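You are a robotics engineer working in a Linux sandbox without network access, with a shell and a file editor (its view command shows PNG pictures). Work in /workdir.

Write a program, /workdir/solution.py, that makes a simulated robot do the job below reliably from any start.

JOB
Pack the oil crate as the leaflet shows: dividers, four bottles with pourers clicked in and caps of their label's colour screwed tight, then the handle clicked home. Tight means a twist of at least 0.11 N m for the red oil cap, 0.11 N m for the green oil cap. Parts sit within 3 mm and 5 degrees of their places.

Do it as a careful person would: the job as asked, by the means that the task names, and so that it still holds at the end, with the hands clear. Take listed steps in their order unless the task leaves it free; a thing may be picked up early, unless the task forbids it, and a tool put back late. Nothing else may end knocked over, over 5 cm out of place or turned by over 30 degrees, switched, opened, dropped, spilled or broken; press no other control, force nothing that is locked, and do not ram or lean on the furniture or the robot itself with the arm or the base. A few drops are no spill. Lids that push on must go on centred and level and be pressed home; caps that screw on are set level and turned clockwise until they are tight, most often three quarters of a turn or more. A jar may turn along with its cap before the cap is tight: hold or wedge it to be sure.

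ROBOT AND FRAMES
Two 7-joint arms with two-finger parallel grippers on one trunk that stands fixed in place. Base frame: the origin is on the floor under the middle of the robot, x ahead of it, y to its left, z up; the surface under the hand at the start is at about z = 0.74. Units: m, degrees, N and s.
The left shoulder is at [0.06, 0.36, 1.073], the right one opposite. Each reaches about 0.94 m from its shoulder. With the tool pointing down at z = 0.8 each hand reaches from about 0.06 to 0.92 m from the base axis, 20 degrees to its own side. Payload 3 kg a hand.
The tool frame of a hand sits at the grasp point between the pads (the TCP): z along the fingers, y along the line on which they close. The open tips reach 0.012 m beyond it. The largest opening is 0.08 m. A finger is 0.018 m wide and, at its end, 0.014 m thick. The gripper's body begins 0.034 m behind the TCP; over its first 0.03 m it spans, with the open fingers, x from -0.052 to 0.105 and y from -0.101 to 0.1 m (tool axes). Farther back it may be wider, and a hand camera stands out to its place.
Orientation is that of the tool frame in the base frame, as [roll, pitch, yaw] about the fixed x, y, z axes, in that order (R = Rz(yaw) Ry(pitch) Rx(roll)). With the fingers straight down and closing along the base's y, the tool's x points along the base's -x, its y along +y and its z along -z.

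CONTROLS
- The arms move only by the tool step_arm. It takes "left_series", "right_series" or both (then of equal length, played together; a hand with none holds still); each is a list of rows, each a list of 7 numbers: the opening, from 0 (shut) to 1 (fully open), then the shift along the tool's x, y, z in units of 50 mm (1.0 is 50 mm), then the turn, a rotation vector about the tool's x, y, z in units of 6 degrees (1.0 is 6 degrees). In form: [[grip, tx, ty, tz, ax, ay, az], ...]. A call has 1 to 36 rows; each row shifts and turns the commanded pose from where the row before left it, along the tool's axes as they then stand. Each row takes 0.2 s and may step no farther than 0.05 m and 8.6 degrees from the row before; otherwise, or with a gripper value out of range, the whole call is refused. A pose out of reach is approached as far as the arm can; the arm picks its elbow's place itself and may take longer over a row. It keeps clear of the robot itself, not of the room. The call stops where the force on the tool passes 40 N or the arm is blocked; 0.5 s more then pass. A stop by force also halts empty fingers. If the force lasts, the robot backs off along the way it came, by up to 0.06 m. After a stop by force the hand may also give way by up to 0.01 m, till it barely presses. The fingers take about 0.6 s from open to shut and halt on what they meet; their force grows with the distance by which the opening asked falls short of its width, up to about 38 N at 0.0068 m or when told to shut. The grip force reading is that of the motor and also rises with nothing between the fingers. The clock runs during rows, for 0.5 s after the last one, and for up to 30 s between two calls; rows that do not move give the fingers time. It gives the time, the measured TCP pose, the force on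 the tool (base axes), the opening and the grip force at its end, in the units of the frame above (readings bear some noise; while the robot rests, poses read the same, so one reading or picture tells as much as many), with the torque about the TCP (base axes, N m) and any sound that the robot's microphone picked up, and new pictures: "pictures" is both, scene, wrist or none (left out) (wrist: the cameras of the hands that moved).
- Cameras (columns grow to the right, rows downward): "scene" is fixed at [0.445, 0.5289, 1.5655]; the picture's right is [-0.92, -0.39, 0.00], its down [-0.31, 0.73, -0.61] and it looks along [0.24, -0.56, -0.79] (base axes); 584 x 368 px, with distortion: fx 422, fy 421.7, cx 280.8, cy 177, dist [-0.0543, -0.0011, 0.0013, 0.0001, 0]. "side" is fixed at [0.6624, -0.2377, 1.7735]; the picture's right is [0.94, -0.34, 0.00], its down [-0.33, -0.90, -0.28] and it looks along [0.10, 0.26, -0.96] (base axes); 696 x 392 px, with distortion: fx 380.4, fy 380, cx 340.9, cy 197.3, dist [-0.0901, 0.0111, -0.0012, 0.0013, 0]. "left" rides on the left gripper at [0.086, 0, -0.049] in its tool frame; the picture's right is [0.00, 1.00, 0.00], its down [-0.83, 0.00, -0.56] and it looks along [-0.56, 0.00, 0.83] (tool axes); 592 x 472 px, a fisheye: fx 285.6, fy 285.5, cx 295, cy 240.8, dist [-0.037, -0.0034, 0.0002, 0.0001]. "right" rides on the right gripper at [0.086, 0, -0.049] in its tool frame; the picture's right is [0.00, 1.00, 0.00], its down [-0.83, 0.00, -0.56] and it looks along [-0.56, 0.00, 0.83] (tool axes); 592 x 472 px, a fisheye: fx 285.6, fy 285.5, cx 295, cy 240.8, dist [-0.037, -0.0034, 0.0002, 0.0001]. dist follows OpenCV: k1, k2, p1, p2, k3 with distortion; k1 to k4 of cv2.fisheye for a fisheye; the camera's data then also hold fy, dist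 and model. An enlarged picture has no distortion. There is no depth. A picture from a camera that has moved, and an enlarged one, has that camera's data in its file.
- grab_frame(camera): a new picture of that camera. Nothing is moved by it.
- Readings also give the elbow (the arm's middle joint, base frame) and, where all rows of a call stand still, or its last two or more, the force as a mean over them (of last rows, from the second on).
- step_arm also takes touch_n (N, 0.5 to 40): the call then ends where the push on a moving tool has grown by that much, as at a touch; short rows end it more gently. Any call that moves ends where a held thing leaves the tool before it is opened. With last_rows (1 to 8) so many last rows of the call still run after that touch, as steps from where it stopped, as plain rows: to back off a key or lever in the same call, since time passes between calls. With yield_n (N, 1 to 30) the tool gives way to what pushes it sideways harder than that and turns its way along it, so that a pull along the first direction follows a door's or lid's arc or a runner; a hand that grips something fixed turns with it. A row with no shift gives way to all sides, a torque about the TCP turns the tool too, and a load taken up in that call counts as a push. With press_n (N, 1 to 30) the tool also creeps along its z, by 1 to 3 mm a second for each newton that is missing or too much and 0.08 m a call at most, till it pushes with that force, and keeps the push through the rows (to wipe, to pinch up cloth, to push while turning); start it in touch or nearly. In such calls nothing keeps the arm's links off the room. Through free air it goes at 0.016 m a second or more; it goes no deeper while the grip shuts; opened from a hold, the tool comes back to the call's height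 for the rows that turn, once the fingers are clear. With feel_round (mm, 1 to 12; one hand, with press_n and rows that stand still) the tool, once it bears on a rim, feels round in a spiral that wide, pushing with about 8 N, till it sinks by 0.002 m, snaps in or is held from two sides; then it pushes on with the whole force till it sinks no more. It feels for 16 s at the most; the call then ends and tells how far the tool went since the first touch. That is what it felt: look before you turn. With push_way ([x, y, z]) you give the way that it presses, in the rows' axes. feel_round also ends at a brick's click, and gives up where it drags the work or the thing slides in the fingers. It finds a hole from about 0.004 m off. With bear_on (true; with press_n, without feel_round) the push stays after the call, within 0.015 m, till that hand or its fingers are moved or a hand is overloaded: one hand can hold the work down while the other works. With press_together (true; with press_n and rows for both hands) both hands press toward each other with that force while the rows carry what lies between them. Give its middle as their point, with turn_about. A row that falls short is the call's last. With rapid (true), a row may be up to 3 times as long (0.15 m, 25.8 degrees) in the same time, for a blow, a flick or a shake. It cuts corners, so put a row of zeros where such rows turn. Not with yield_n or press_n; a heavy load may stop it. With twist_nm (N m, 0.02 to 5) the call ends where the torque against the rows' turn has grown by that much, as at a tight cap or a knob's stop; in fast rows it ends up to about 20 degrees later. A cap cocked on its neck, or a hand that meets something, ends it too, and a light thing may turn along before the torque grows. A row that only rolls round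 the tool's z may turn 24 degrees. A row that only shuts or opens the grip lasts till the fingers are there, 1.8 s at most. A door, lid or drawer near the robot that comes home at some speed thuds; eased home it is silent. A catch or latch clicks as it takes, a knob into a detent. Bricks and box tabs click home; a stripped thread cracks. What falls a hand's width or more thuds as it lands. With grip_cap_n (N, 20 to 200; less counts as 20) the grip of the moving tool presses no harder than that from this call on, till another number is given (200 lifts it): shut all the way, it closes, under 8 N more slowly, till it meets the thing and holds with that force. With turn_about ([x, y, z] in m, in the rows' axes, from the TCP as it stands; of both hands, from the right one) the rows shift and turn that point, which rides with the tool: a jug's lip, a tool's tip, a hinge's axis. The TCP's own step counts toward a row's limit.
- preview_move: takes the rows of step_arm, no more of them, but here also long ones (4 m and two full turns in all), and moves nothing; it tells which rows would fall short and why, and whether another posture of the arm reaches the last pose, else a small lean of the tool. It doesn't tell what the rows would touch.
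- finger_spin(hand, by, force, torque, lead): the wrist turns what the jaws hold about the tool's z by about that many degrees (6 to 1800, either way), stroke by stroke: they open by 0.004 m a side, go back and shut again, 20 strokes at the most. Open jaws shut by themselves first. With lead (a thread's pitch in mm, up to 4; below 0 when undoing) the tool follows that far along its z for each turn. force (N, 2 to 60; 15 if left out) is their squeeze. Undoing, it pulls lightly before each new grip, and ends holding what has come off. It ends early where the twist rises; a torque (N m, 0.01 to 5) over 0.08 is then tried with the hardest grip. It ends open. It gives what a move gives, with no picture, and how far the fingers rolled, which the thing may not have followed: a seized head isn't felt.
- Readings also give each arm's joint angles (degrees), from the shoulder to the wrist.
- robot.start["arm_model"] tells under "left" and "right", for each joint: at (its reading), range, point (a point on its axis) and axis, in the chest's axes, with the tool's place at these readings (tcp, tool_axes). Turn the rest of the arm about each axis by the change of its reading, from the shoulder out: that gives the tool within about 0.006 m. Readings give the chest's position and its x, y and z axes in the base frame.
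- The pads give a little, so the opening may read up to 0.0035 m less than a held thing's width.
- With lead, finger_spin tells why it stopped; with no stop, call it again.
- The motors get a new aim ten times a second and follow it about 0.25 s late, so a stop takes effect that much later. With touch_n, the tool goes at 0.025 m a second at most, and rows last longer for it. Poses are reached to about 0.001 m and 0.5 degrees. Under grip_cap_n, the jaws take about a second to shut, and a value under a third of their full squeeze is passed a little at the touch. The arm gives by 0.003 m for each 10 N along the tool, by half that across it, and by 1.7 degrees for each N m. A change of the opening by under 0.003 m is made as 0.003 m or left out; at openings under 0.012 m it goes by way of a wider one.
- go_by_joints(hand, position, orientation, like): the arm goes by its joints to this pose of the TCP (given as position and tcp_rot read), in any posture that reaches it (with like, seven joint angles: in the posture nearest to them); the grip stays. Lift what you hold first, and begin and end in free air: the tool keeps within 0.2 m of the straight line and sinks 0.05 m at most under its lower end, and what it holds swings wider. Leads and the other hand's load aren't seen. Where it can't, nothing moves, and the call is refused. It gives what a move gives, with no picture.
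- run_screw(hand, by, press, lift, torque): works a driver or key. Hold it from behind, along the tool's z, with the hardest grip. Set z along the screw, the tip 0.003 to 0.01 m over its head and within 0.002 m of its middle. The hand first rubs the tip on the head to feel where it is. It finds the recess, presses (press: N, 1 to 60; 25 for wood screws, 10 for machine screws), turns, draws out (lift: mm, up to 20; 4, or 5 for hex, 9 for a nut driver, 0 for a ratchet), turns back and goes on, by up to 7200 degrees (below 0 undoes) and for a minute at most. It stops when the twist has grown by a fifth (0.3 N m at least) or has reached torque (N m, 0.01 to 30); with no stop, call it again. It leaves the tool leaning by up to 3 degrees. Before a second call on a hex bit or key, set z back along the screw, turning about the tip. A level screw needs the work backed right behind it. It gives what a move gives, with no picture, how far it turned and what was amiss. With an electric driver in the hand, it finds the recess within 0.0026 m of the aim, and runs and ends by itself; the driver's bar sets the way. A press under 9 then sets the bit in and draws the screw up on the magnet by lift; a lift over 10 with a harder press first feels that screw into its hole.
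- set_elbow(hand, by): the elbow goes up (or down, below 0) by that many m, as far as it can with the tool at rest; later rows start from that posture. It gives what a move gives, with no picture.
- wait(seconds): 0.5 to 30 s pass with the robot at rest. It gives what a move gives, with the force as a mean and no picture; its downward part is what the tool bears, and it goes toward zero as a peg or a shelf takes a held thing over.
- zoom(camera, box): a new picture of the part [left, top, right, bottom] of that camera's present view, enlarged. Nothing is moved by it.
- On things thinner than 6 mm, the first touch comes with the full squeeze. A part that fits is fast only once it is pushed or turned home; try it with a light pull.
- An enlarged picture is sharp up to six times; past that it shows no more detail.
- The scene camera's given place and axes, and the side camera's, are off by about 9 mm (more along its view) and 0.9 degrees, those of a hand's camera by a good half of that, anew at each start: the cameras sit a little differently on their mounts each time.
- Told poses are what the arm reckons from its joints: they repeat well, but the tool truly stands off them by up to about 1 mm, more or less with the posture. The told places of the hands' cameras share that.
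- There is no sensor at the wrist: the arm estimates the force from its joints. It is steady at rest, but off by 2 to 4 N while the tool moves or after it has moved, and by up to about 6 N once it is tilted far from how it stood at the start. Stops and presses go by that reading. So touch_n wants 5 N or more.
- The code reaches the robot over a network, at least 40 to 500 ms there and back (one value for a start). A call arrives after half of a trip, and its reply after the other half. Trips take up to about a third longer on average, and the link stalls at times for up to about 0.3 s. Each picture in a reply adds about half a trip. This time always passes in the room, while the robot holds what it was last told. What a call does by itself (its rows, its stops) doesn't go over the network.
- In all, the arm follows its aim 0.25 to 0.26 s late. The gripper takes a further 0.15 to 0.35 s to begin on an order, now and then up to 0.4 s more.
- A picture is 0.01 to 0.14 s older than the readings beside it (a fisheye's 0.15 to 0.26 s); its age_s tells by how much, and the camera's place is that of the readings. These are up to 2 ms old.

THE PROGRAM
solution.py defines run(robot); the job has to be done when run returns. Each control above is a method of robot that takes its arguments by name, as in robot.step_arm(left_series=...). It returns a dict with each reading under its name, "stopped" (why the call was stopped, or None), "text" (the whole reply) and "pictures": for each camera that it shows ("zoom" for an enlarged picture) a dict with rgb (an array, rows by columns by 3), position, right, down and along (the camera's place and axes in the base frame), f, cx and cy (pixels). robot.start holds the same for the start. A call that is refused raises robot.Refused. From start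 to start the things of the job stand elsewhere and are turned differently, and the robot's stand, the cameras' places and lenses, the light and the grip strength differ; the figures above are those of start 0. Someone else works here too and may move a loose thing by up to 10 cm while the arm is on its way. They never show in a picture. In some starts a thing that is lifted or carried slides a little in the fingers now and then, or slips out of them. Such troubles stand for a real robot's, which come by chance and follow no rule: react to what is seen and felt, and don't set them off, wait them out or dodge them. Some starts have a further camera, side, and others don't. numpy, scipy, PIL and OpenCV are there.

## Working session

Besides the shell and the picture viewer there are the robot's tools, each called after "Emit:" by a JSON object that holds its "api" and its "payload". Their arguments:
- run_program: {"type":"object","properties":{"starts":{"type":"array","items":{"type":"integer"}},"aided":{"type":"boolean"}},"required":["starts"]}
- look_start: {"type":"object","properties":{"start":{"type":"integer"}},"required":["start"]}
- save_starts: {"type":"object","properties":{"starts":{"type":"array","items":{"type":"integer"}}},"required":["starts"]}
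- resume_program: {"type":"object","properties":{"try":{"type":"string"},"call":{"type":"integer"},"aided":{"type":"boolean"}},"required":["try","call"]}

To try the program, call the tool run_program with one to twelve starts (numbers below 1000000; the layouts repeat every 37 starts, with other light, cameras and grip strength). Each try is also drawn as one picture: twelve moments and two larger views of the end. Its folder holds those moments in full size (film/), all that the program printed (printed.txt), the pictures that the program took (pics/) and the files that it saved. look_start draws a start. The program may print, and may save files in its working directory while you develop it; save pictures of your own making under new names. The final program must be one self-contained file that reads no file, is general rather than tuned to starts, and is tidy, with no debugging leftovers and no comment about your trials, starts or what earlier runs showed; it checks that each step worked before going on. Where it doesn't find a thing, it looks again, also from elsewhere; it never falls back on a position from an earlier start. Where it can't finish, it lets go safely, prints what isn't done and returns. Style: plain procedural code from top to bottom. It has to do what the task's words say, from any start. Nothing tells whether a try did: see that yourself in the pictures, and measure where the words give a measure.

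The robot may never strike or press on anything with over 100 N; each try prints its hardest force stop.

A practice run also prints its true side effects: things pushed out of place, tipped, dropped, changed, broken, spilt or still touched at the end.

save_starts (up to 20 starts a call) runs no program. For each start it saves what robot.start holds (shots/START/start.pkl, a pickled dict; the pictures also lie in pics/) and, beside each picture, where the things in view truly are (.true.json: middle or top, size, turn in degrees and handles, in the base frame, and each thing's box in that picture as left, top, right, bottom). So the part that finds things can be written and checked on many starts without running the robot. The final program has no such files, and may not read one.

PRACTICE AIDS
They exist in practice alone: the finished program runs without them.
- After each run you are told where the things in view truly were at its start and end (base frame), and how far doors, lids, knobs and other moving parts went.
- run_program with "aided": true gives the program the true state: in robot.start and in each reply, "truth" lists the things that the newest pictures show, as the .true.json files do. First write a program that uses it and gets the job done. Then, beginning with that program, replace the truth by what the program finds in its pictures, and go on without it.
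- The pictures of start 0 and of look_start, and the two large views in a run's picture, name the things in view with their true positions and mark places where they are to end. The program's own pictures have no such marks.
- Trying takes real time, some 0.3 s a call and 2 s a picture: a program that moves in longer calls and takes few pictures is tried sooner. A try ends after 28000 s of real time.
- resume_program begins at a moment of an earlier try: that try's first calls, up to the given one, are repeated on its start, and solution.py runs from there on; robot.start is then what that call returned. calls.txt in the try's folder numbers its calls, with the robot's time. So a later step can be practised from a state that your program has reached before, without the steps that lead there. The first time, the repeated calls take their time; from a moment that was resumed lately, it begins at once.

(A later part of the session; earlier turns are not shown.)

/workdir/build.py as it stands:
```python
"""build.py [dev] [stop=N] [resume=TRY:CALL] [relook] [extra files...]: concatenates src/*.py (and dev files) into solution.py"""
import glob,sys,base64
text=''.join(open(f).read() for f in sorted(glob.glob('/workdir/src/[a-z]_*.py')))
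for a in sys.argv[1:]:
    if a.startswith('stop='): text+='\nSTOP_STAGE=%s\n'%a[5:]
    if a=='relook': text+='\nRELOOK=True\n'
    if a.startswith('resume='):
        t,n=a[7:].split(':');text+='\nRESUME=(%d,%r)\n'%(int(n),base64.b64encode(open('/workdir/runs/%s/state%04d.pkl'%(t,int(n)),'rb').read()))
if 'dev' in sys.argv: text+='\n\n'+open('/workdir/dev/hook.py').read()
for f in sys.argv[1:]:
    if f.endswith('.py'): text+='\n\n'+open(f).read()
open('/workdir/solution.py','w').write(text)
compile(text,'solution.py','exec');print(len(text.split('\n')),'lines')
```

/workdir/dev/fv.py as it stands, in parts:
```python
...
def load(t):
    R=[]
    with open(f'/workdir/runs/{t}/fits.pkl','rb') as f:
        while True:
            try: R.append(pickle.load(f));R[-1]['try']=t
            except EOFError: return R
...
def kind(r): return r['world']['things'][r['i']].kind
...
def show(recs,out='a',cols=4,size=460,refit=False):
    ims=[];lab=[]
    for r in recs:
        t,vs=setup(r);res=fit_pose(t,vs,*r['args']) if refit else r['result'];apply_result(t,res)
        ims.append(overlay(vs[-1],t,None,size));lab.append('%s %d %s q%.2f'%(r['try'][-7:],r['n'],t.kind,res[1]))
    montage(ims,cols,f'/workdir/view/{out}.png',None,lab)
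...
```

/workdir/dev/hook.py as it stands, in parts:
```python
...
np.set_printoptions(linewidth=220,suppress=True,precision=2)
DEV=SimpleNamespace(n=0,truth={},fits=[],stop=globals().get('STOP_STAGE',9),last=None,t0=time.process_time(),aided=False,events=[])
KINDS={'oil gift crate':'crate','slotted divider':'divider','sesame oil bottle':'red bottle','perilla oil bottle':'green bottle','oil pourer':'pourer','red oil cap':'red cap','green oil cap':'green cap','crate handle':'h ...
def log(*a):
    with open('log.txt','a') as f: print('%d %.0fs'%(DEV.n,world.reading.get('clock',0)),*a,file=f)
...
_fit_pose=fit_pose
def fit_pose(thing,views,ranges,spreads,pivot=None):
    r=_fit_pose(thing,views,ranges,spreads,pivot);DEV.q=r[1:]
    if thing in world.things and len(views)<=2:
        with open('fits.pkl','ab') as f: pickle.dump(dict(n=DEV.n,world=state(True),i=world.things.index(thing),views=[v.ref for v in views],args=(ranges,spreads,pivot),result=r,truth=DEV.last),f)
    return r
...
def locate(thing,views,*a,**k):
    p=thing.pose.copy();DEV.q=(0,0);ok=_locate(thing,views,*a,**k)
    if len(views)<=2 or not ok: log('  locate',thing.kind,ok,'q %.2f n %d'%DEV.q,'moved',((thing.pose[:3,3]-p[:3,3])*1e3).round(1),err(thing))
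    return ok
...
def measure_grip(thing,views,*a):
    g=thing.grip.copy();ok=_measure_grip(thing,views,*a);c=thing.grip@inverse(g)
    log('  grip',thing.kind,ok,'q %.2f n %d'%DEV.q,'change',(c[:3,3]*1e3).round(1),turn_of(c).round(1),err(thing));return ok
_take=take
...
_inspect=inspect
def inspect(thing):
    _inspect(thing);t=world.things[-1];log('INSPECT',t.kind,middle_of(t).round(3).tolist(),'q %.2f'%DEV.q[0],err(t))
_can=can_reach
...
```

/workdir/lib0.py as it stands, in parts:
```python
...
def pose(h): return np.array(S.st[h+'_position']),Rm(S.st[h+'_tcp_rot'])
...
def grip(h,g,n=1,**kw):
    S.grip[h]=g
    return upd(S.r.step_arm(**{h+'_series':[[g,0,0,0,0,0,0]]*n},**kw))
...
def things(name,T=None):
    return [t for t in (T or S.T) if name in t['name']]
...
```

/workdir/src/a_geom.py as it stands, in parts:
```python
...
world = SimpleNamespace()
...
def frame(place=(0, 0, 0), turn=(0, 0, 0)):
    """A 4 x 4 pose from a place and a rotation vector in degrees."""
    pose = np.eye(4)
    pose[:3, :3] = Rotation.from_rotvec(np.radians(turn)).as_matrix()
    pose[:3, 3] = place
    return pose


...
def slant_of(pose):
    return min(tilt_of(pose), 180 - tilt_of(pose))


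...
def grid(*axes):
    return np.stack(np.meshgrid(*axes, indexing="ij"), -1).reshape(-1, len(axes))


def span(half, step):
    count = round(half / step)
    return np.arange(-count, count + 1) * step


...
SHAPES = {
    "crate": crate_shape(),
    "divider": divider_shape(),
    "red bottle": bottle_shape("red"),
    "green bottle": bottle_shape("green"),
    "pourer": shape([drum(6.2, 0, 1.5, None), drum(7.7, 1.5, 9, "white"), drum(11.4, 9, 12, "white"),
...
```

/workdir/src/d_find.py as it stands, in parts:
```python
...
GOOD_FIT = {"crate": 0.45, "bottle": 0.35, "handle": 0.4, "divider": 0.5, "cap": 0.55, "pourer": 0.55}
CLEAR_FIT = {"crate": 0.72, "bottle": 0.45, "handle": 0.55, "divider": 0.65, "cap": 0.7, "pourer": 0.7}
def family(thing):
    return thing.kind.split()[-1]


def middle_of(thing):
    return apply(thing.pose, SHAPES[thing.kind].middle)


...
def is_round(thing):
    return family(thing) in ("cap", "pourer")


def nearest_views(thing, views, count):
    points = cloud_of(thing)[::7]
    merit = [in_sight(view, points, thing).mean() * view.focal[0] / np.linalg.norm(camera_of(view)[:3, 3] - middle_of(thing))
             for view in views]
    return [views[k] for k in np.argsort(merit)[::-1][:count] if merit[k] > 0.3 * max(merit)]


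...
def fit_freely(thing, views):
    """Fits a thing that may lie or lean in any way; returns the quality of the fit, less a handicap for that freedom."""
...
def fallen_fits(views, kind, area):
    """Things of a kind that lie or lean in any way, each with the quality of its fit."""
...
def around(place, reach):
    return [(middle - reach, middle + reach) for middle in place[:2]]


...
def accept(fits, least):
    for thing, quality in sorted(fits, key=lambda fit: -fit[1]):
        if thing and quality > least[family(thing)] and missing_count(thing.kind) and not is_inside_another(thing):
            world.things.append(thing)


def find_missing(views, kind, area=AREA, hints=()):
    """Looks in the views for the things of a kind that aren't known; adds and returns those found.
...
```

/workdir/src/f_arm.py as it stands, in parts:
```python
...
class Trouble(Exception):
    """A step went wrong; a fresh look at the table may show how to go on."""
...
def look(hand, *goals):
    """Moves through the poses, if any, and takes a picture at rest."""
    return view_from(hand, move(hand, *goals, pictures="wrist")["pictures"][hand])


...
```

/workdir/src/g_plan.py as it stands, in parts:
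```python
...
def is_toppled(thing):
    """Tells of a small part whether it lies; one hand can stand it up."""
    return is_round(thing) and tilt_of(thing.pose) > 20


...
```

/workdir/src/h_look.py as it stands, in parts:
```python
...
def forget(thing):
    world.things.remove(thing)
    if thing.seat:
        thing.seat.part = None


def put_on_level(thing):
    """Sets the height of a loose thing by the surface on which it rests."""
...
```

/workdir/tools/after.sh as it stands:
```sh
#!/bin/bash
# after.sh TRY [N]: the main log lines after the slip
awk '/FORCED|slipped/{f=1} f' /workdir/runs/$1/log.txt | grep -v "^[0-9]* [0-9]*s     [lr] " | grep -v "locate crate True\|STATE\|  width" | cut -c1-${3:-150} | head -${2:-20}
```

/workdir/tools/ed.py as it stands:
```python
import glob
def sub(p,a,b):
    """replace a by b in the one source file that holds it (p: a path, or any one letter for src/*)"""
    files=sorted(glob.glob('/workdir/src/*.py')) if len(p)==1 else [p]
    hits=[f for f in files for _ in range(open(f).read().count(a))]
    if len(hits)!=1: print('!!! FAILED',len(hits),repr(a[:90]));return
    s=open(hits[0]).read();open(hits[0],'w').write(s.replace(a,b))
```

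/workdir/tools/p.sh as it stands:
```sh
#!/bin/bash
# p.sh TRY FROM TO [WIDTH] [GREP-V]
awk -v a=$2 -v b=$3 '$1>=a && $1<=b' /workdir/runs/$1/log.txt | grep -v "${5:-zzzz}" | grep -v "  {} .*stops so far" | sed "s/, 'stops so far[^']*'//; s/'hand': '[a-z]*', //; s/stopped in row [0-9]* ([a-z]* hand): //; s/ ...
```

```bash
cd /workdir; grep -n "PASS\|grip\|TRUTH\|TROUBLE\|TAKE.*green\|finger" runs/039_start7/log.txt | awk -F: '$1>60' | grep -v "red bottle" | cut -c1-165 | tail -n +4 | head -16; echo; tools/after.sh 039_start13 60 160 | grep -v "EASE green bottle False"
```

```text
106:158 387s PASS green bottle by right w 46.8
107:160 391s   grip green bottle True q 0.68 n 48 change [-0.9 -0.1 14.8] [ 0.3 25.7  0.1] err [  7.8  21.  -26.2] yaw -0.1 tilt 70.6/45
108:161 397s TRUTH green bottle right off by [ -8. -21.  26.] tilt 45
109:161 397s   grip green bottle False q 0.35 n 172 change [ 0.  0. -0.] [-0.  0. -0.] err [  7.8  21.  -26.2] yaw -0.2 tilt 70.6/45
110:161 397s TROUBLE the green bottle can't be made out in the fingers
116:178 439s TAKE left green bottle [0.605, 0.107, 0.768] yaw 83 lean 0 -> seat [0.641, -0.079, 0.869] yaw -44 lean 0 cost 5.1
119:183 460s PASS green bottle by right w 46.8
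120:185 464s   grip green bottle True q 0.69 n 48 change [ 1.5 -0.  14. ] [ 0.  25.7  0.1] err [  0.   19.9 -26.2] yaw -0.0 tilt 70.3/45
121:186 472s TRUTH green bottle right off by [  1. -20.  26.] tilt 45
122:186 472s   grip green bottle False q 0.37 n 184 change [ 0. -0. -0.] [ 0. -0. -0.] err [ -0.9  19.7 -26. ] yaw -0.0 tilt 70.3/45
123:186 472s TROUBLE the green bottle can't be made out in the fingers
129:203 517s TAKE left green bottle [0.604, 0.103, 0.768] yaw 82 lean 0 -> seat [0.642, -0.079, 0.869] yaw -44 lean 0 cost 5.1
132:208 538s PASS green bottle by right w 46.8
133:210 542s   grip green bottle True q 0.69 n 48 change [ 0.1 -0.  14.4] [-0.  25.4  0. ] err [ -0.2  20.9 -25.5] yaw 0.1 tilt 70.8/45
134:211 550s TRUTH green bottle right off by [ -0. -21.  25.] tilt 45
135:211 550s   grip green bottle False q 0.38 n 183 change [0. 0. 0.] [ 0.  0. -0.] err [  0.1  21.5 -25.4] yaw -0.0 tilt 70.8/45

61 150s FORCED SLIP bottle 1 row 8
62 154s TROUBLE the green bottle slipped out of the left hand
70 176s STOCK missing [] [('green bottle', [0.618, -0.001, 0.87], 1)]
70 176s TAKE right green bottle [0.618, -0.001, 0.927] yaw 88 lean 1 -> seat [0.69, -0.08, 0.869] yaw 64 lean 0 cost 0.0
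72 214s   locate green bottle True q 0.74 n 181 moved [ 0.5 -0.8  0.5] err [ 0.3 -1.3  0.2] yaw 0.4 tilt 0.5/0
77 221s TROUBLE the green bottle slipped out of the right hand
85 244s STOCK missing [] [('green bottle', [0.62, 0.0, 0.867], 8)]
85 244s TAKE right green bottle [0.623, -0.007, 0.923] yaw 88 lean 8 -> seat [0.691, -0.08, 0.869] yaw 64 lean 0 cost 0.0
87 283s   locate green bottle True q 0.41 n 182 moved [ 0.8 -2.   0.1] err [ 1.1 -2.8 -3.4] yaw 0.1 tilt 7.6/0
96 295s   grip green bottle True q 0.27 n 362 change [0.6 0.3 0.4] [-0.  -0.1 -2.7] err [-1.1 -3.5 -2. ] yaw -1.0 tilt 0.1/6
104 312s   grip green bottle True q 0.30 n 360 change [-0.4  0.1  1.2] [ 0.8  0.4 -0.1] err [-1.2 -2.9 -2.9] yaw -1.3 tilt 1.0/7
112 330s   grip green bottle True q 0.22 n 366 change [-0.1  0.1  0.1] [ 0.6  0.6 -0.4] err [-1.4 -2.7 -2.5] yaw -1.1 tilt 0.9/7
120 347s   grip green bottle True q 0.23 n 364 change [-1.1 -0.   1.2] [0. 1. 0.] err [-0.8 -1.9 -4.5] yaw -1.6 tilt 1.0/7
129 365s TROUBLE the green bottle won't go in
134 372s   EASE green bottle True h -0.6 wiggles []
143 396s STOCK missing [] [('green bottle', [0.62, -0.002, 0.867], 8)]
143 396s TAKE right green bottle [0.623, -0.009, 0.924] yaw 90 lean 8 -> seat [0.691, -0.08, 0.869] yaw 64 lean 0 cost 0.0
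145 411s   locate green bottle True q 0.42 n 181 moved [ 1.4 -3.4  0.1] err [ 0.6 -3.2 -2.8] yaw -0.5 tilt 7.6/0
153 422s   grip green bottle False q 0.24 n 364 change [0. 0. 0.] [-0. -0. -0.] err [-0.2 -3.2 -3.5] yaw -0.6 tilt 0.2/8
153 422s TROUBLE the green bottle can't be made out in the fingers
158 434s   EASE green bottle True h 0.4 wiggles []
167 458s STOCK missing [] [('green bottle', [0.617, -0.003, 0.867], 8)]
167 458s TAKE right green bottle [0.619, -0.01, 0.924] yaw 89 lean 8 -> seat [0.691, -0.08, 0.869] yaw 64 lean 0 cost 0.0
169 473s   locate green bottle True q 0.39 n 181 moved [ 1.4 -2.4 -0. ] err [ 1.  -2.5 -3. ] yaw -0.8 tilt 7.6/0
177 484s   grip green bottle True q 0.24 n 364 change [-0.3  0.2 -0.7] [-0.5  0.4  2.3] err [-1.4 -3.3 -3.1] yaw -1.9 tilt 0.6/7
186 501s   grip green bottle True q 0.20 n 364 change [-0.7 -0.   0.8] [-0.   0.7  0.2] err [-1.6 -3.4 -3.5] yaw -2.6 tilt 0.7/7
194 518s   grip green bottle True q 0.24 n 364 change [-0.1 -0.  -1.3] [ 0.5  0.1 -3. ] err [-1.  -2.7 -2.7] yaw 1.0 tilt 0.6/6
202 535s   grip green bottle True q 0.32 n 366 change [-0.   0.   0.1] [ 0.3  0.2 -0.2] err [-1.4 -3.5 -2.5] yaw 1.3 tilt 0.3/6
208 550s TROUBLE the green bottle won't go in
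213 556s   EASE green bottle True h 1.0 wiggles []
222 580s STOCK missing [] [('green bottle', [0.617, -0.004, 0.867], 8)]
222 580s TAKE right green bottle [0.62, -0.011, 0.924] yaw 95 lean 8 -> seat [0.691, -0.081, 0.869] yaw 64 lean 0 cost 0.0
224 595s   locate green bottle True q 0.44 n 181 moved [ 0.7 -0.9 -0.1] err [ 0.7 -1.1 -2.9] yaw 0.6 tilt 7.6/0
232 606s   grip green bottle True q 0.25 n 364 change [-0.8  0.1  1. ] [0.6 1.2 1. ] err [-0.6 -2.7 -4.7] yaw -0.8 tilt 1.6/8
242 625s   grip green bottle True q 0.22 n 362 change [-0.4  0.   0.5] [-0.6  0.9  1.4] err [-0.6 -1.7 -5.4] yaw -2.1 tilt 1.2/7
253 645s   grip green bottle True q 0.20 n 364 change [ 0.   0.  -0.3] [ 0.5 -0.2 -2.3] err [-0.4 -2.8 -4.8] yaw 0.3 tilt 0.9/6
263 664s   grip green bottle True q 0.19 n 364 change [ 0.1 -0.1 -0.1] [-0.   0.1  0.2] err [-0.9 -2.3 -3.9] yaw 0.7 tilt 0.1/6
271 680s TROUBLE the green bottle won't go in
276 687s   EASE green bottle True h -0.6 wiggles []
285 711s STOCK missing [] [('green bottle', [0.616, -0.005, 0.867], 8)]
285 711s TAKE right green bottle [0.62, -0.012, 0.923] yaw 82 lean 8 -> seat [0.691, -0.081, 0.869] yaw 49 lean 0 cost 0.0
287 726s   locate green bottle True q 0.30 n 173 moved [ 1.3 -1.5  0. ] err [ 1.5 -2.  -3.3] yaw -1.6 tilt 7.6/0
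294 736s   grip green bottle True q 0.27 n 352 change [-0.   0.1 -0.6] [ 0.5  0.4 -0.2] err [-1.3 -2.9 -4. ] yaw 0.3 tilt 0.7/6
305 760s   grip green bottle True q 0.28 n 352 change [-0.2 -0.1  0.3] [-0.4  0.7  0.1] err [-1.5 -2.8 -4. ] yaw -0.2 tilt 0.7/7
316 785s   grip green bottle True q 0.24 n 352 change [-0.6  0.   0.7] [-0.1  0.6 -0.2] err [-0.9 -2.1 -4.6] yaw 0.0 tilt 0.4/6
```

```bash
cd /workdir; tools/p.sh 039_start13 70 86 190; cd dev; python - <<'EOF'
from fv import *
R=[r for r in load('039_start13') if kind(r)=='green bottle' and r['n'] in (72,87,96,104)]
R=[r for k,r in enumerate(R) if k==0 or R[k-1]['n']!=r['n']]
print([(r['n'],r['result'][1:]) for r in R]);show(R,cols=4,size=400)
EOF
```

```text
70 176s STOCK missing [] [('green bottle', [0.618, -0.001, 0.87], 1)]
70 176s STATE stage 2 cpu 60
70 176s TAKE right green bottle [0.618, -0.001, 0.927] yaw 88 lean 1 -> seat [0.69, -0.08, 0.869] yaw 64 lean 0 cost 0.0
72 214s locate green bottle True q 0.74 n 181 moved [ 0.5 -0.8 0.5] err [ 0.3 -1.3 0.2] yaw 0.4 tilt 0.5/0
75 218s r {t: 8} [0.618, -0.0019, 0.9267] [-179.7, 0.6, -92.7] F [0.3, 0.4, 1.1] w 0.0422 []
76 220s width 0.0262
77 221s r {} [0.6184, -0.0017, 0.9518] [-179.7, 0.6, -92.8] F [1.0, 0.6, -0.5] w 0.0 ['the held thing left the tool']
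77 221s TROUBLE the green bottle slipped out of the right hand
85 244s STOCK missing [] [('green bottle', [0.62, 0.0, 0.867], 8)]
85 244s STATE stage 2 cpu 91
85 244s TAKE right green bottle [0.623, -0.007, 0.923] yaw 88 lean 8 -> seat [0.691, -0.08, 0.869] yaw 64 lean 0 cost 0.0
[(72, (np.float64(0.7353515637087701), 181)), (87, (np.float64(0.41345255103363604), 181)), (96, (np.float64(0.3564131279740101), 362)), (104, (np.float64(0.3565478816730344), 364))]
```

View /workdir/view/a.png

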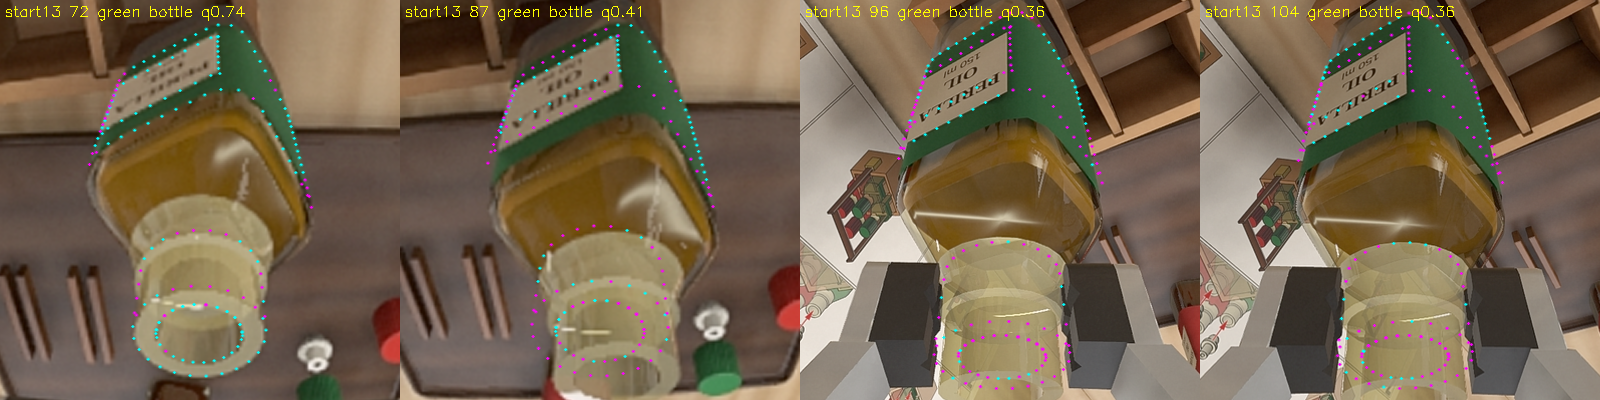

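```bash
cd /workdir; PYTHONPATH=tools python - <<'EOF'
from ed import sub
sub('h','''    if quality < CLEAR_FIT[family(thing)]:
        ranges[2], spreads[2] = 0.003, 0.002
        slides = [frame((0, 0, sunk), (0, pitch, 0)) for sunk in (0, 0.005, 0.01, 0.015) for pitch in (-14, 0, 14)]
''','''    if quality < max(0.56, CLEAR_FIT[family(thing)]):
        ranges[2], spreads[[0, 2]] = 0.003, 0.002
        asides = [0] if ranges[0] else span(0.005, 0.005)
        slides = [frame((aside, 0, sunk), (0, pitch, 0)) for aside, sunk, pitch in grid(asides, 0.005 + span(0.01, 0.005), span(14, 14))]
''')
sub('h','''def inspect(thing):
    """Looks closely, from two sides, at how a thing rests near its place."""''','''def inspect(thing, earlier_views=()):
    """Looks closely, from two sides, at how a thing rests near its place."""''')
sub('h','''    forget(thing)
    found = find_missing(views, thing.kind, around(place, 0.06 + SHAPES[thing.kind].high[2] / 2))
    if not found:
        raise Trouble(f"the {thing.kind} can't be made out")
    put_on_level(found[0])
''','''    forget(thing)
    known, area = len(world.things), around(place, 0.06 + SHAPES[thing.kind].high[2] / 2)
    if is_round(thing):
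        find_missing(views, thing.kind, area)
    else:
        views += earlier_views
        accept([(thing, fit_freely(thing, nearest_views(thing, views, 5))), *fallen_fits(views, thing.kind, area)], GOOD_FIT)
    if len(world.things) == known:
        raise Trouble(f"the {thing.kind} can't be made out")
    put_on_level(world.things[known])
''')
sub('h','''    for thing in list(filter(is_toppled, world.things)):
        inspect(thing)
''','''    for thing in list(world.things):
        if not thing.seat and (is_toppled(thing) or slant_of(thing.pose) > (12 if thing.kind == "divider" else 0.1) and not is_round(thing)):
            inspect(thing, views)
''')
sub('i','''    measure_grip(thing, views, "pinch")
    world.busy.add(hand)
''','''    world.busy.add(hand)
''')
sub('i','''        views.append(look(hand, *[thing.pose @ plan.hold @ frame((0, 0, -back)) for back in (0.14, 0.05)]))
        if not measure_grip(thing, views, "pinch"):
            raise Trouble(f"the {thing.kind} can't be made out in the fingers")
''','''        for back in (0.12, 0.05):
            if not measure_grip(thing, views + [look(hand, thing.pose @ plan.hold @ frame((0, 0, -back)))], "pinch"):
                raise Trouble(f"the {thing.kind} can't be made out in the fingers")
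''')
EOF
sed -i 's/^def inspect(thing):/def inspect(thing,*a):/; s/_inspect(thing);t=/_inspect(thing,*a);t=/' dev/hook.py
grep -h "grip .* True" runs/035_*/log.txt | awk '{k=$4; if(k=="red"||k=="green"){k=$5;q=$8}else q=$7; print k,q}' | sort | awk '{a[$1]=a[$1]" "$2} END{for(k in a){n=split(a[k],v," ");print k,n,v[1],v[2],v[3],v[int(n/10)+1],v[int(n/2)+1]}}'
ls runs/039_start7/*.pkl | head -12; python build.py dev stop=3 resume=039_start7:59 relook
```

```text
cap 39 0.17 0.17 0.17 0.19 0.76
pourer 31 0.21 0.25 0.30 0.34 0.75
handle 7 0.15 0.20 0.22 0.15 0.23
bottle 38 0.36 0.56 0.60 0.60 0.69
runs/039_start7/fits.pkl
runs/039_start7/state0007.pkl
runs/039_start7/state0018.pkl
runs/039_start7/state0033.pkl
runs/039_start7/state0048.pkl
runs/039_start7/state0059.pkl
runs/039_start7/state0078.pkl
runs/039_start7/state0097.pkl
runs/039_start7/state0114.pkl
runs/039_start7/state0133.pkl
runs/039_start7/state0153.pkl
runs/039_start7/state0178.pkl
2363 lines
```

```bash
cd /workdir; python - <<'EOF'
p='dev/hook.py';s=open(p).read()
s=s.replace("r=_fit_pose(thing,views,ranges,spreads,pivot);DEV.q=r[1:]","r=_fit_pose(thing,views,ranges,spreads,pivot);DEV.q=r[1:];DEV.qs.append(r[1:])")
s=s.replace("if thing in world.things and len(views)<=2:","if thing in world.things and len(views)<=2 and len(DEV.qs)<3:")
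s=s.replace("aided=False,events=[])","aided=False,events=[],qs=[])")
s=s.replace("g=thing.grip.copy();ok=","g=thing.grip.copy();DEV.qs=[];ok=").replace("log('  grip',thing.kind,ok,'q %.2f n %d'%DEV.q,","log('  grip',thing.kind,ok,'q %.2f n %d'%DEV.qs[0],*(['wide %.2f'%max(DEV.qs[1:])[0]] if DEV.qs[1:] else []),")
s=s.replace("p=thing.pose.copy();DEV.q=(0,0);","p=thing.pose.copy();DEV.q=(0,0);DEV.qs=[];")
s=s.replace("'q %.2f n %d'%DEV.q,'moved'","'q %.2f n %d'%max(DEV.qs),'moved'")
s=s.replace("_inspect(thing,*a);t=world.things[-1];log('INSPECT',t.kind,middle_of(t).round(3).tolist(),'q %.2f'%DEV.q[0],","DEV.qs=[];_inspect(thing,*a);t=world.things[-1];log('INSPECT',t.kind,middle_of(t).round(3).tolist(),'q %.2f'%max(DEV.qs)[0],")
open(p,'w').write(s)
EOF
python build.py dev stop=3 resume=039_start7:153 relook
```

```text
2363 lines
```

Emit:
{"api": "resume_program", "payload": {"try": "039_start7", "call": 153, "aided": true}}

```text
start 7: the program ran to its end; ended at 502 s after 48 calls; force stops 0; side effects: none; picture: runs/040_start7/film.png
truly, at the start (base frame, m): oil gift crate middle [0.645, -0.146, 0.773], turned 91.0 degrees; slotted divider middle [0.678, 0.146, 0.773], turned -87.0 degrees; slotted divider middle [0.723, 0.148, 0.773], turned -87.0 degrees; sesame oil bottle middle [0.6, 0.178, 0.809], turned -127.0 degrees; sesame oil bottle middle [0.627, -0.435, 0.809], turned 127.0 degrees; perilla oil bottle middle [0.637, 0.1, 0.809], turned -176.0 degrees; perilla oil bottle middle [0.657, -0.332, 0.809], turned -118.0 degrees; oil pourer middle [0.494, -0.01, 0.751], turned 49.0 degrees; red oil cap middle [0.478, 0.051, 0.76], turned -105.0 degrees; oil pourer middle [0.55, -0.403, 0.756], turned -90.0 degrees; red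 oil cap middle [0.52, -0.29, 0.76], turned -90.0 degrees; oil pourer middle [0.534, 0.111, 0.756], turned -87.0 degrees; green oil cap middle [0.485, 0.161, 0.76], turned 55.0 degrees; oil pourer middle [0.564, -0.29, 0.756], turned -106.0 degrees; green oil cap middle [0.501, -0.375, 0.76], turned 25.0 degrees; crate handle middle [0.73, -0.375, 0.825], turned -90.0 degrees
truly, at the end (base frame, m): oil gift crate middle [0.615, -0.106, 0.773], turned 91.0 degrees; slotted divider middle [0.615, -0.106, 0.776], turned -89.0 degrees; slotted divider middle [0.615, -0.106, 0.776], turned 1.0 degrees; sesame oil bottle middle [0.588, -0.08, 0.812], turned -89.0 degrees; sesame oil bottle middle [0.588, -0.134, 0.812], turned -89.0 degrees; perilla oil bottle middle [0.642, -0.079, 0.812], turned -89.0 degrees; perilla oil bottle middle [0.642, -0.134, 0.812], turned -89.0 degrees; oil pourer middle [0.494, -0.01, 0.751], turned 49.0 degrees; red oil cap middle [0.479, 0.051, 0.76], turned -105.0 degrees; oil pourer middle [0.55, -0.403, 0.756], turned -90.0 degrees; red oil cap middle [0.52, -0.29, 0.76], turned -90.0 degrees; oil pourer middle [0.535, 0.111, 0.756], turned -87.0 degrees; green oil cap middle [0.485, 0.161, 0.76], turned 55.0 degrees; oil pourer middle [0.564, -0.29, 0.756], turned -106.0 degrees; green oil cap middle [0.501, -0.375, 0.76], turned 25.0 degrees; crate handle middle [0.73, -0.375, 0.825], turned -90.0 degrees
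VERDICT 15 9
```

```bash
cd /workdir; grep -v "^[0-9]* [0-9]*s     [lr] " runs/040_start7/log.txt | cut -c1-170 | head -30
```

```text
160 398s STOCK missing [] [('green bottle', [0.611, 0.155, 0.768], 90)]
163 415s INSPECT green bottle [0.611, 0.156, 0.768] q 0.79 err [ 0.  -0.3  0.3] yaw -0.2 tilt 90.1/90
163 415s STATE stage 2 cpu 25
163 415s TAKE left green bottle [0.606, 0.112, 0.768] yaw 84 lean 0 -> seat [0.641, -0.078, 0.869] yaw -44 lean 0 cost 5.3
165 447s   locate green bottle True q 0.89 n 90 moved [-0.9  1.   0. ] err [-0.7  0.6  0.4] yaw -0.4 tilt 90.1/90
171 454s PASS green bottle by right w 46.8
174 464s   grip green bottle True q 0.58 n 196 change [-0.1 -0.4 -0.5] [-0.4  0.4  0.6] err [-0.1 -0.   0.4] yaw -0.3 tilt 45.6/45
175 466s   grip green bottle True q 0.67 n 192 change [ 1.7 -0.   0.8] [ 0.6 -1.4 -0.7] err [-0.6 -1.4 -0.6] yaw -0.2 tilt 44.2/45
184 481s   width 0.0257
186 487s   locate crate True q 0.80 n 253 moved [-0.7 -1.  -0.9] err [-1.3 -0.9 -0.9] yaw -0.2 tilt 0.0/0
187 489s   locate crate True q 0.79 n 211 moved [ 0.3  0.1 -0. ] err [-1.  -0.8 -0.9] yaw -0.0 tilt 0.0/0
188 489s   grip green bottle True q 0.69 n 348 change [ 1.2 -0.  -1.2] [ 0.5 -0.5  0.5] err [-1.1  0.  -0.1] yaw -0.5 tilt 0.9/1
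193 497s   EASE green bottle True h 0.9 wiggles []
197 500s   locate crate True q 0.80 n 208 moved [0.1 0.1 0.2] err [-0.9 -0.7 -0.7] yaw 0.0 tilt 0.0/0
197 500s   locate green bottle True q 0.65 n 260 moved [0.2 0.3 1.1] err [-1.   0.3  0.5] yaw 0.5 tilt 0.0/0
197 500s   HOME green bottle True [0.2 0.3 0. ] ([0.615, -0.106], 91.0)
197 500s STATE stage 3 cpu 29
201 500s VERDICT 15 ['pourer OUT', 'red cap OUT', 'pourer OUT', 'red cap OUT', 'pourer OUT', 'green cap OUT', 'pourer OUT', 'green cap OUT', 'handle OUT']
```

```bash
cd /workdir; echo "FAMS=('crate',);KMAX=9" > dev/fc.py; python build.py dev dev/fc.py dev/x9.py
```

```text
2387 lines
```

Emit:
{"api": "run_program", "payload": {"starts": [39,44,45,51], "aided": true}}

```text
start 39: the program ran to its end; ended at 186 s after 74 calls; force stops 0; side effects: none; picture: runs/041_start39/film.png
truly, at the start (base frame, m): oil gift crate middle [0.705, -0.045, 0.773], turned -74.0 degrees; slotted divider middle [0.795, 0.218, 0.773], turned -87.0 degrees; slotted divider middle [0.84, 0.22, 0.773], turned -87.0 degrees; sesame oil bottle middle [0.726, 0.226, 0.809], turned -109.0 degrees; sesame oil bottle middle [0.755, -0.36, 0.809], turned -39.0 degrees; perilla oil bottle middle [0.7, 0.143, 0.809], turned 128.0 degrees; perilla oil bottle middle [0.744, -0.24, 0.809], turned -90.0 degrees; oil pourer middle [0.584, 0.316, 0.756], turned 117.0 degrees; red oil cap middle [0.625, 0.123, 0.76], turned -87.0 degrees; oil pourer middle [0.687, -0.376, 0.756], turned 102.0 degrees; red oil cap middle [0.66, -0.245, 0.76], turned -128.0 degrees; oil pourer middle [0.604, 0.187, 0.756], turned -63.0 degrees; green oil cap middle [0.649, 0.291, 0.76], turned -167.0 degrees; oil pourer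 middle [0.648, -0.39, 0.756], turned 174.0 degrees; green oil cap middle [0.678, -0.472, 0.755], turned -168.0 degrees; crate handle middle [0.83, -0.325, 0.825], turned -90.0 degrees
truly, at the end (base frame, m): oil gift crate middle [0.686, -0.015, 0.773], turned -74.0 degrees; slotted divider middle [0.686, -0.015, 0.776], turned -74.0 degrees; slotted divider middle [0.686, -0.015, 0.776], turned -164.0 degrees; sesame oil bottle middle [0.698, 0.375, 0.804], turned -100.0 degrees; sesame oil bottle middle [0.755, -0.36, 0.809], turned -39.0 degrees; perilla oil bottle middle [0.7, 0.143, 0.809], turned 128.0 degrees; perilla oil bottle middle [0.744, -0.24, 0.809], turned -90.0 degrees; oil pourer middle [0.584, 0.316, 0.756], turned 117.0 degrees; red oil cap middle [0.625, 0.123, 0.76], turned -87.0 degrees; oil pourer middle [0.687, -0.376, 0.756], turned 102.0 degrees; red oil cap middle [0.66, -0.245, 0.76], turned -128.0 degrees; oil pourer middle [0.604, 0.187, 0.756], turned -63.0 degrees; green oil cap middle [0.649, 0.291, 0.76], turned -167.0 degrees; oil pourer middle [0.648, -0.39, 0.756], turned 174.0 degrees; green oil cap middle [0.678, -0.472, 0.755], turned -168.0 degrees; crate handle middle [0.83, -0.325, 0.825], turned -90.0 degrees
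VERDICT 15 13

start 44: the program ran to its end; ended at 159 s after 70 calls; force stops 0; side effects: none; picture: runs/041_start44/film.png
truly, at the start (base frame, m): oil gift crate middle [0.645, -0.147, 0.773], turned 91.0 degrees; slotted divider middle [0.678, 0.146, 0.773], turned -87.0 degrees; slotted divider middle [0.723, 0.148, 0.773], turned -87.0 degrees; sesame oil bottle middle [0.6, 0.178, 0.809], turned -127.0 degrees; sesame oil bottle middle [0.627, -0.435, 0.809], turned 127.0 degrees; perilla oil bottle middle [0.637, 0.1, 0.809], turned -176.0 degrees; perilla oil bottle middle [0.657, -0.332, 0.809], turned -118.0 degrees; oil pourer middle [0.494, -0.01, 0.751], turned 49.0 degrees; red oil cap middle [0.478, 0.051, 0.76], turned -105.0 degrees; oil pourer middle [0.55, -0.403, 0.756], turned -90.0 degrees; red oil cap middle [0.52, -0.29, 0.76], turned -90.0 degrees; oil pourer middle [0.534, 0.111, 0.756], turned -87.0 degrees; green oil cap middle [0.485, 0.161, 0.76], turned 55.0 degrees; oil pourer middle [0.564, -0.29, 0.756], turned -106.0 degrees; green oil cap middle [0.501, -0.375, 0.76], turned 25.0 degrees; crate handle middle [0.73, -0.375, 0.825], turned -90.0 degrees
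truly, at the end (base frame, m): oil gift crate middle [0.604, -0.124, 0.773], turned 91.0 degrees; slotted divider middle [0.604, -0.124, 0.776], turned -89.0 degrees; slotted divider middle [0.605, -0.124, 0.776], turned 1.0 degrees; sesame oil bottle middle [0.6, 0.178, 0.809], turned -127.0 degrees; sesame oil bottle middle [0.627, -0.435, 0.809], turned 127.0 degrees; perilla oil bottle middle [0.556, 0.3, 0.804], turned -180.0 degrees; perilla oil bottle middle [0.657, -0.332, 0.809], turned -118.0 degrees; oil pourer middle [0.494, -0.01, 0.751], turned 49.0 degrees; red oil cap middle [0.478, 0.051, 0.76], turned -105.0 degrees; oil pourer middle [0.55, -0.403, 0.756], turned -90.0 degrees; red oil cap middle [0.52, -0.29, 0.76], turned -90.0 degrees; oil pourer middle [0.534, 0.111, 0.756], turned -87.0 degrees; green oil cap middle [0.485, 0.161, 0.76], turned 55.0 degrees; oil pourer middle [0.564, -0.29, 0.756], turned -106.0 degrees; green oil cap middle [0.501, -0.375, 0.76], turned 25.0 degrees; crate handle middle [0.73, -0.375, 0.825], turned -90.0 degrees
VERDICT 16 13

start 45: the program ran to its end; ended at 172 s after 70 calls; force stops 0; side effects: none; picture: runs/041_start45/film.png
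truly, at the start (base frame, m): oil gift crate middle [0.701, -0.122, 0.773], turned -71.0 degrees; slotted divider middle [0.795, 0.135, 0.773], turned -90.0 degrees; slotted divider middle [0.84, 0.135, 0.773], turned -90.0 degrees; sesame oil bottle middle [0.717, 0.2, 0.809], turned -54.0 degrees; sesame oil bottle middle [0.648, -0.39, 0.809], turned 106.0 degrees; perilla oil bottle middle [0.726, 0.059, 0.809], turned -177.0 degrees; perilla oil bottle middle [0.723, -0.295, 0.809], turned -114.0 degrees; oil pourer middle [0.626, 0.166, 0.756], turned -36.0 degrees; red oil cap middle [0.554, 0.045, 0.755], turned 115.0 degrees; oil pourer middle [0.719, -0.358, 0.756], turned -13.0 degrees; red oil cap middle [0.625, -0.276, 0.76], turned -87.0 degrees; oil pourer middle [0.622, 0.103, 0.756], turned 28.0 degrees; green oil cap middle [0.729, 0.281, 0.755], turned 23.0 degrees; oil pourer middle [0.662, -0.321, 0.756], turned -57.0 degrees; green oil cap middle [0.56, -0.521, 0.755], turned 32.0 degrees; crate handle middle [0.83, -0.375, 0.825], turned -90.0 degrees
truly, at the end (base frame, m): oil gift crate middle [0.632, -0.093, 0.773], turned -70.0 degrees; slotted divider middle [0.632, -0.093, 0.776], turned -70.0 degrees; slotted divider middle [0.633, -0.093, 0.776], turned -160.0 degrees; sesame oil bottle middle [0.684, 0.209, 0.809], turned -60.0 degrees; sesame oil bottle middle [0.648, -0.39, 0.809], turned 106.0 degrees; perilla oil bottle middle [0.724, 0.059, 0.809], turned -177.0 degrees; perilla oil bottle middle [0.723, -0.295, 0.809], turned -114.0 degrees; oil pourer middle [0.624, 0.166, 0.756], turned -36.0 degrees; red oil cap middle [0.552, 0.045, 0.755], turned 115.0 degrees; oil pourer middle [0.719, -0.358, 0.756], turned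 -13.0 degrees; red oil cap middle [0.625, -0.276, 0.76], turned -87.0 degrees; oil pourer middle [0.62, 0.103, 0.756], turned 28.0 degrees; green oil cap middle [0.729, 0.281, 0.755], turned 23.0 degrees; oil pourer middle [0.662, -0.321, 0.756], turned -57.0 degrees; green oil cap middle [0.56, -0.521, 0.755], turned 32.0 degrees; crate handle middle [0.83, -0.375, 0.825], turned -90.0 degrees
VERDICT 16 13

start 51: the program ran to its end; ended at 186 s after 73 calls; force stops 0; side effects: none; picture: runs/041_start51/film.png
truly, at the start (base frame, m): oil gift crate middle [0.795, -0.03, 0.773], turned -10.0 degrees; slotted divider middle [0.8, 0.254, 0.773], turned -91.0 degrees; slotted divider middle [0.845, 0.254, 0.773], turned -91.0 degrees; sesame oil bottle middle [0.734, 0.322, 0.809], turned -163.0 degrees; sesame oil bottle middle [0.707, -0.329, 0.809], turned -15.0 degrees; perilla oil bottle middle [0.73, 0.217, 0.809], turned 89.0 degrees; perilla oil bottle middle [0.651, -0.192, 0.809], turned -18.0 degrees; oil pourer middle [0.566, 0.087, 0.751], turned -111.0 degrees; red oil cap middle [0.646, 0.224, 0.76], turned -137.0 degrees; oil pourer middle [0.62, -0.296, 0.756], turned -86.0 degrees; red oil cap middle [0.61, -0.128, 0.755], turned 60.0 degrees; oil pourer middle [0.552, 0.129, 0.751], turned -7.0 degrees; green oil cap middle [0.658, 0.281, 0.76], turned -163.0 degrees; oil pourer middle [0.711, -0.198, 0.756], turned 43.0 degrees; green oil cap middle [0.62, -0.36, 0.76], turned -90.0 degrees; crate handle middle [0.83, -0.275, 0.825], turned -90.0 degrees
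truly, at the end (base frame, m): oil gift crate middle [0.695, -0.001, 0.773], turned -10.0 degrees; slotted divider middle [0.695, -0.001, 0.776], turned -10.0 degrees; slotted divider middle [0.695, -0.001, 0.776], turned -100.0 degrees; sesame oil bottle middle [0.734, 0.322, 0.809], turned -163.0 degrees; sesame oil bottle middle [0.707, -0.329, 0.809], turned -15.0 degrees; perilla oil bottle middle [0.711, 0.418, 0.804], turned 100.0 degrees; perilla oil bottle middle [0.651, -0.192, 0.809], turned -18.0 degrees; oil pourer middle [0.566, 0.087, 0.751], turned -111.0 degrees; red oil cap middle [0.646, 0.224, 0.76], turned -137.0 degrees; oil pourer middle [0.62, -0.296, 0.756], turned -86.0 degrees; red oil cap middle [0.61, -0.128, 0.755], turned 60.0 degrees; oil pourer middle [0.552, 0.129, 0.751], turned -7.0 degrees; green oil cap middle [0.658, 0.281, 0.76], turned -163.0 degrees; oil pourer middle [0.711, -0.198, 0.756], turned 43.0 degrees; green oil cap middle [0.62, -0.36, 0.76], turned -90.0 degrees; crate handle middle [0.83, -0.275, 0.825], turned -90.0 degrees
VERDICT 15 13
```

```bash
cd /workdir; python tools/sm.py 041; grep -h "TAKE.*crate" runs/041_*/log.txt | cut -c1-140
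```

```text
041_start39 183s: 15 FORCED SLIP crate 1 row 5 | VERDICT 15 [] out13
041_start44 157s: 13 FORCED SLIP crate 1 row 7 | VERDICT 16 [] out13
041_start45 170s: 14 FORCED SLIP crate 1 row 6 | VERDICT 16 [] out13
041_start51 183s: 15 FORCED SLIP crate 1 row 7 | 16 TRUTH crate right off by [ -1. -1. -12.] tilt 0 | VERDICT 15 [] out13
7 21s TAKE left crate [0.644, -0.035, 0.798] yaw -74 lean 0 -> table [0.624, -0.005, 0.798] yaw -74 lean 0 cost 0.0
7 18s TAKE left crate [0.588, -0.12, 0.798] yaw -89 lean 0 -> table [0.548, -0.1, 0.798] yaw -89 lean 0 cost 0.0
7 20s TAKE left crate [0.639, -0.114, 0.798] yaw -70 lean 0 -> table [0.569, -0.084, 0.798] yaw -70 lean 0 cost 0.0
7 21s TAKE right crate [0.744, 0.006, 0.798] yaw 80 lean 0 -> table [0.644, 0.036, 0.798] yaw 80 lean 0 cost 0.0
```

```bash
cd /workdir; cp -r src src_v6; python build.py dev
```

```text
2357 lines
```

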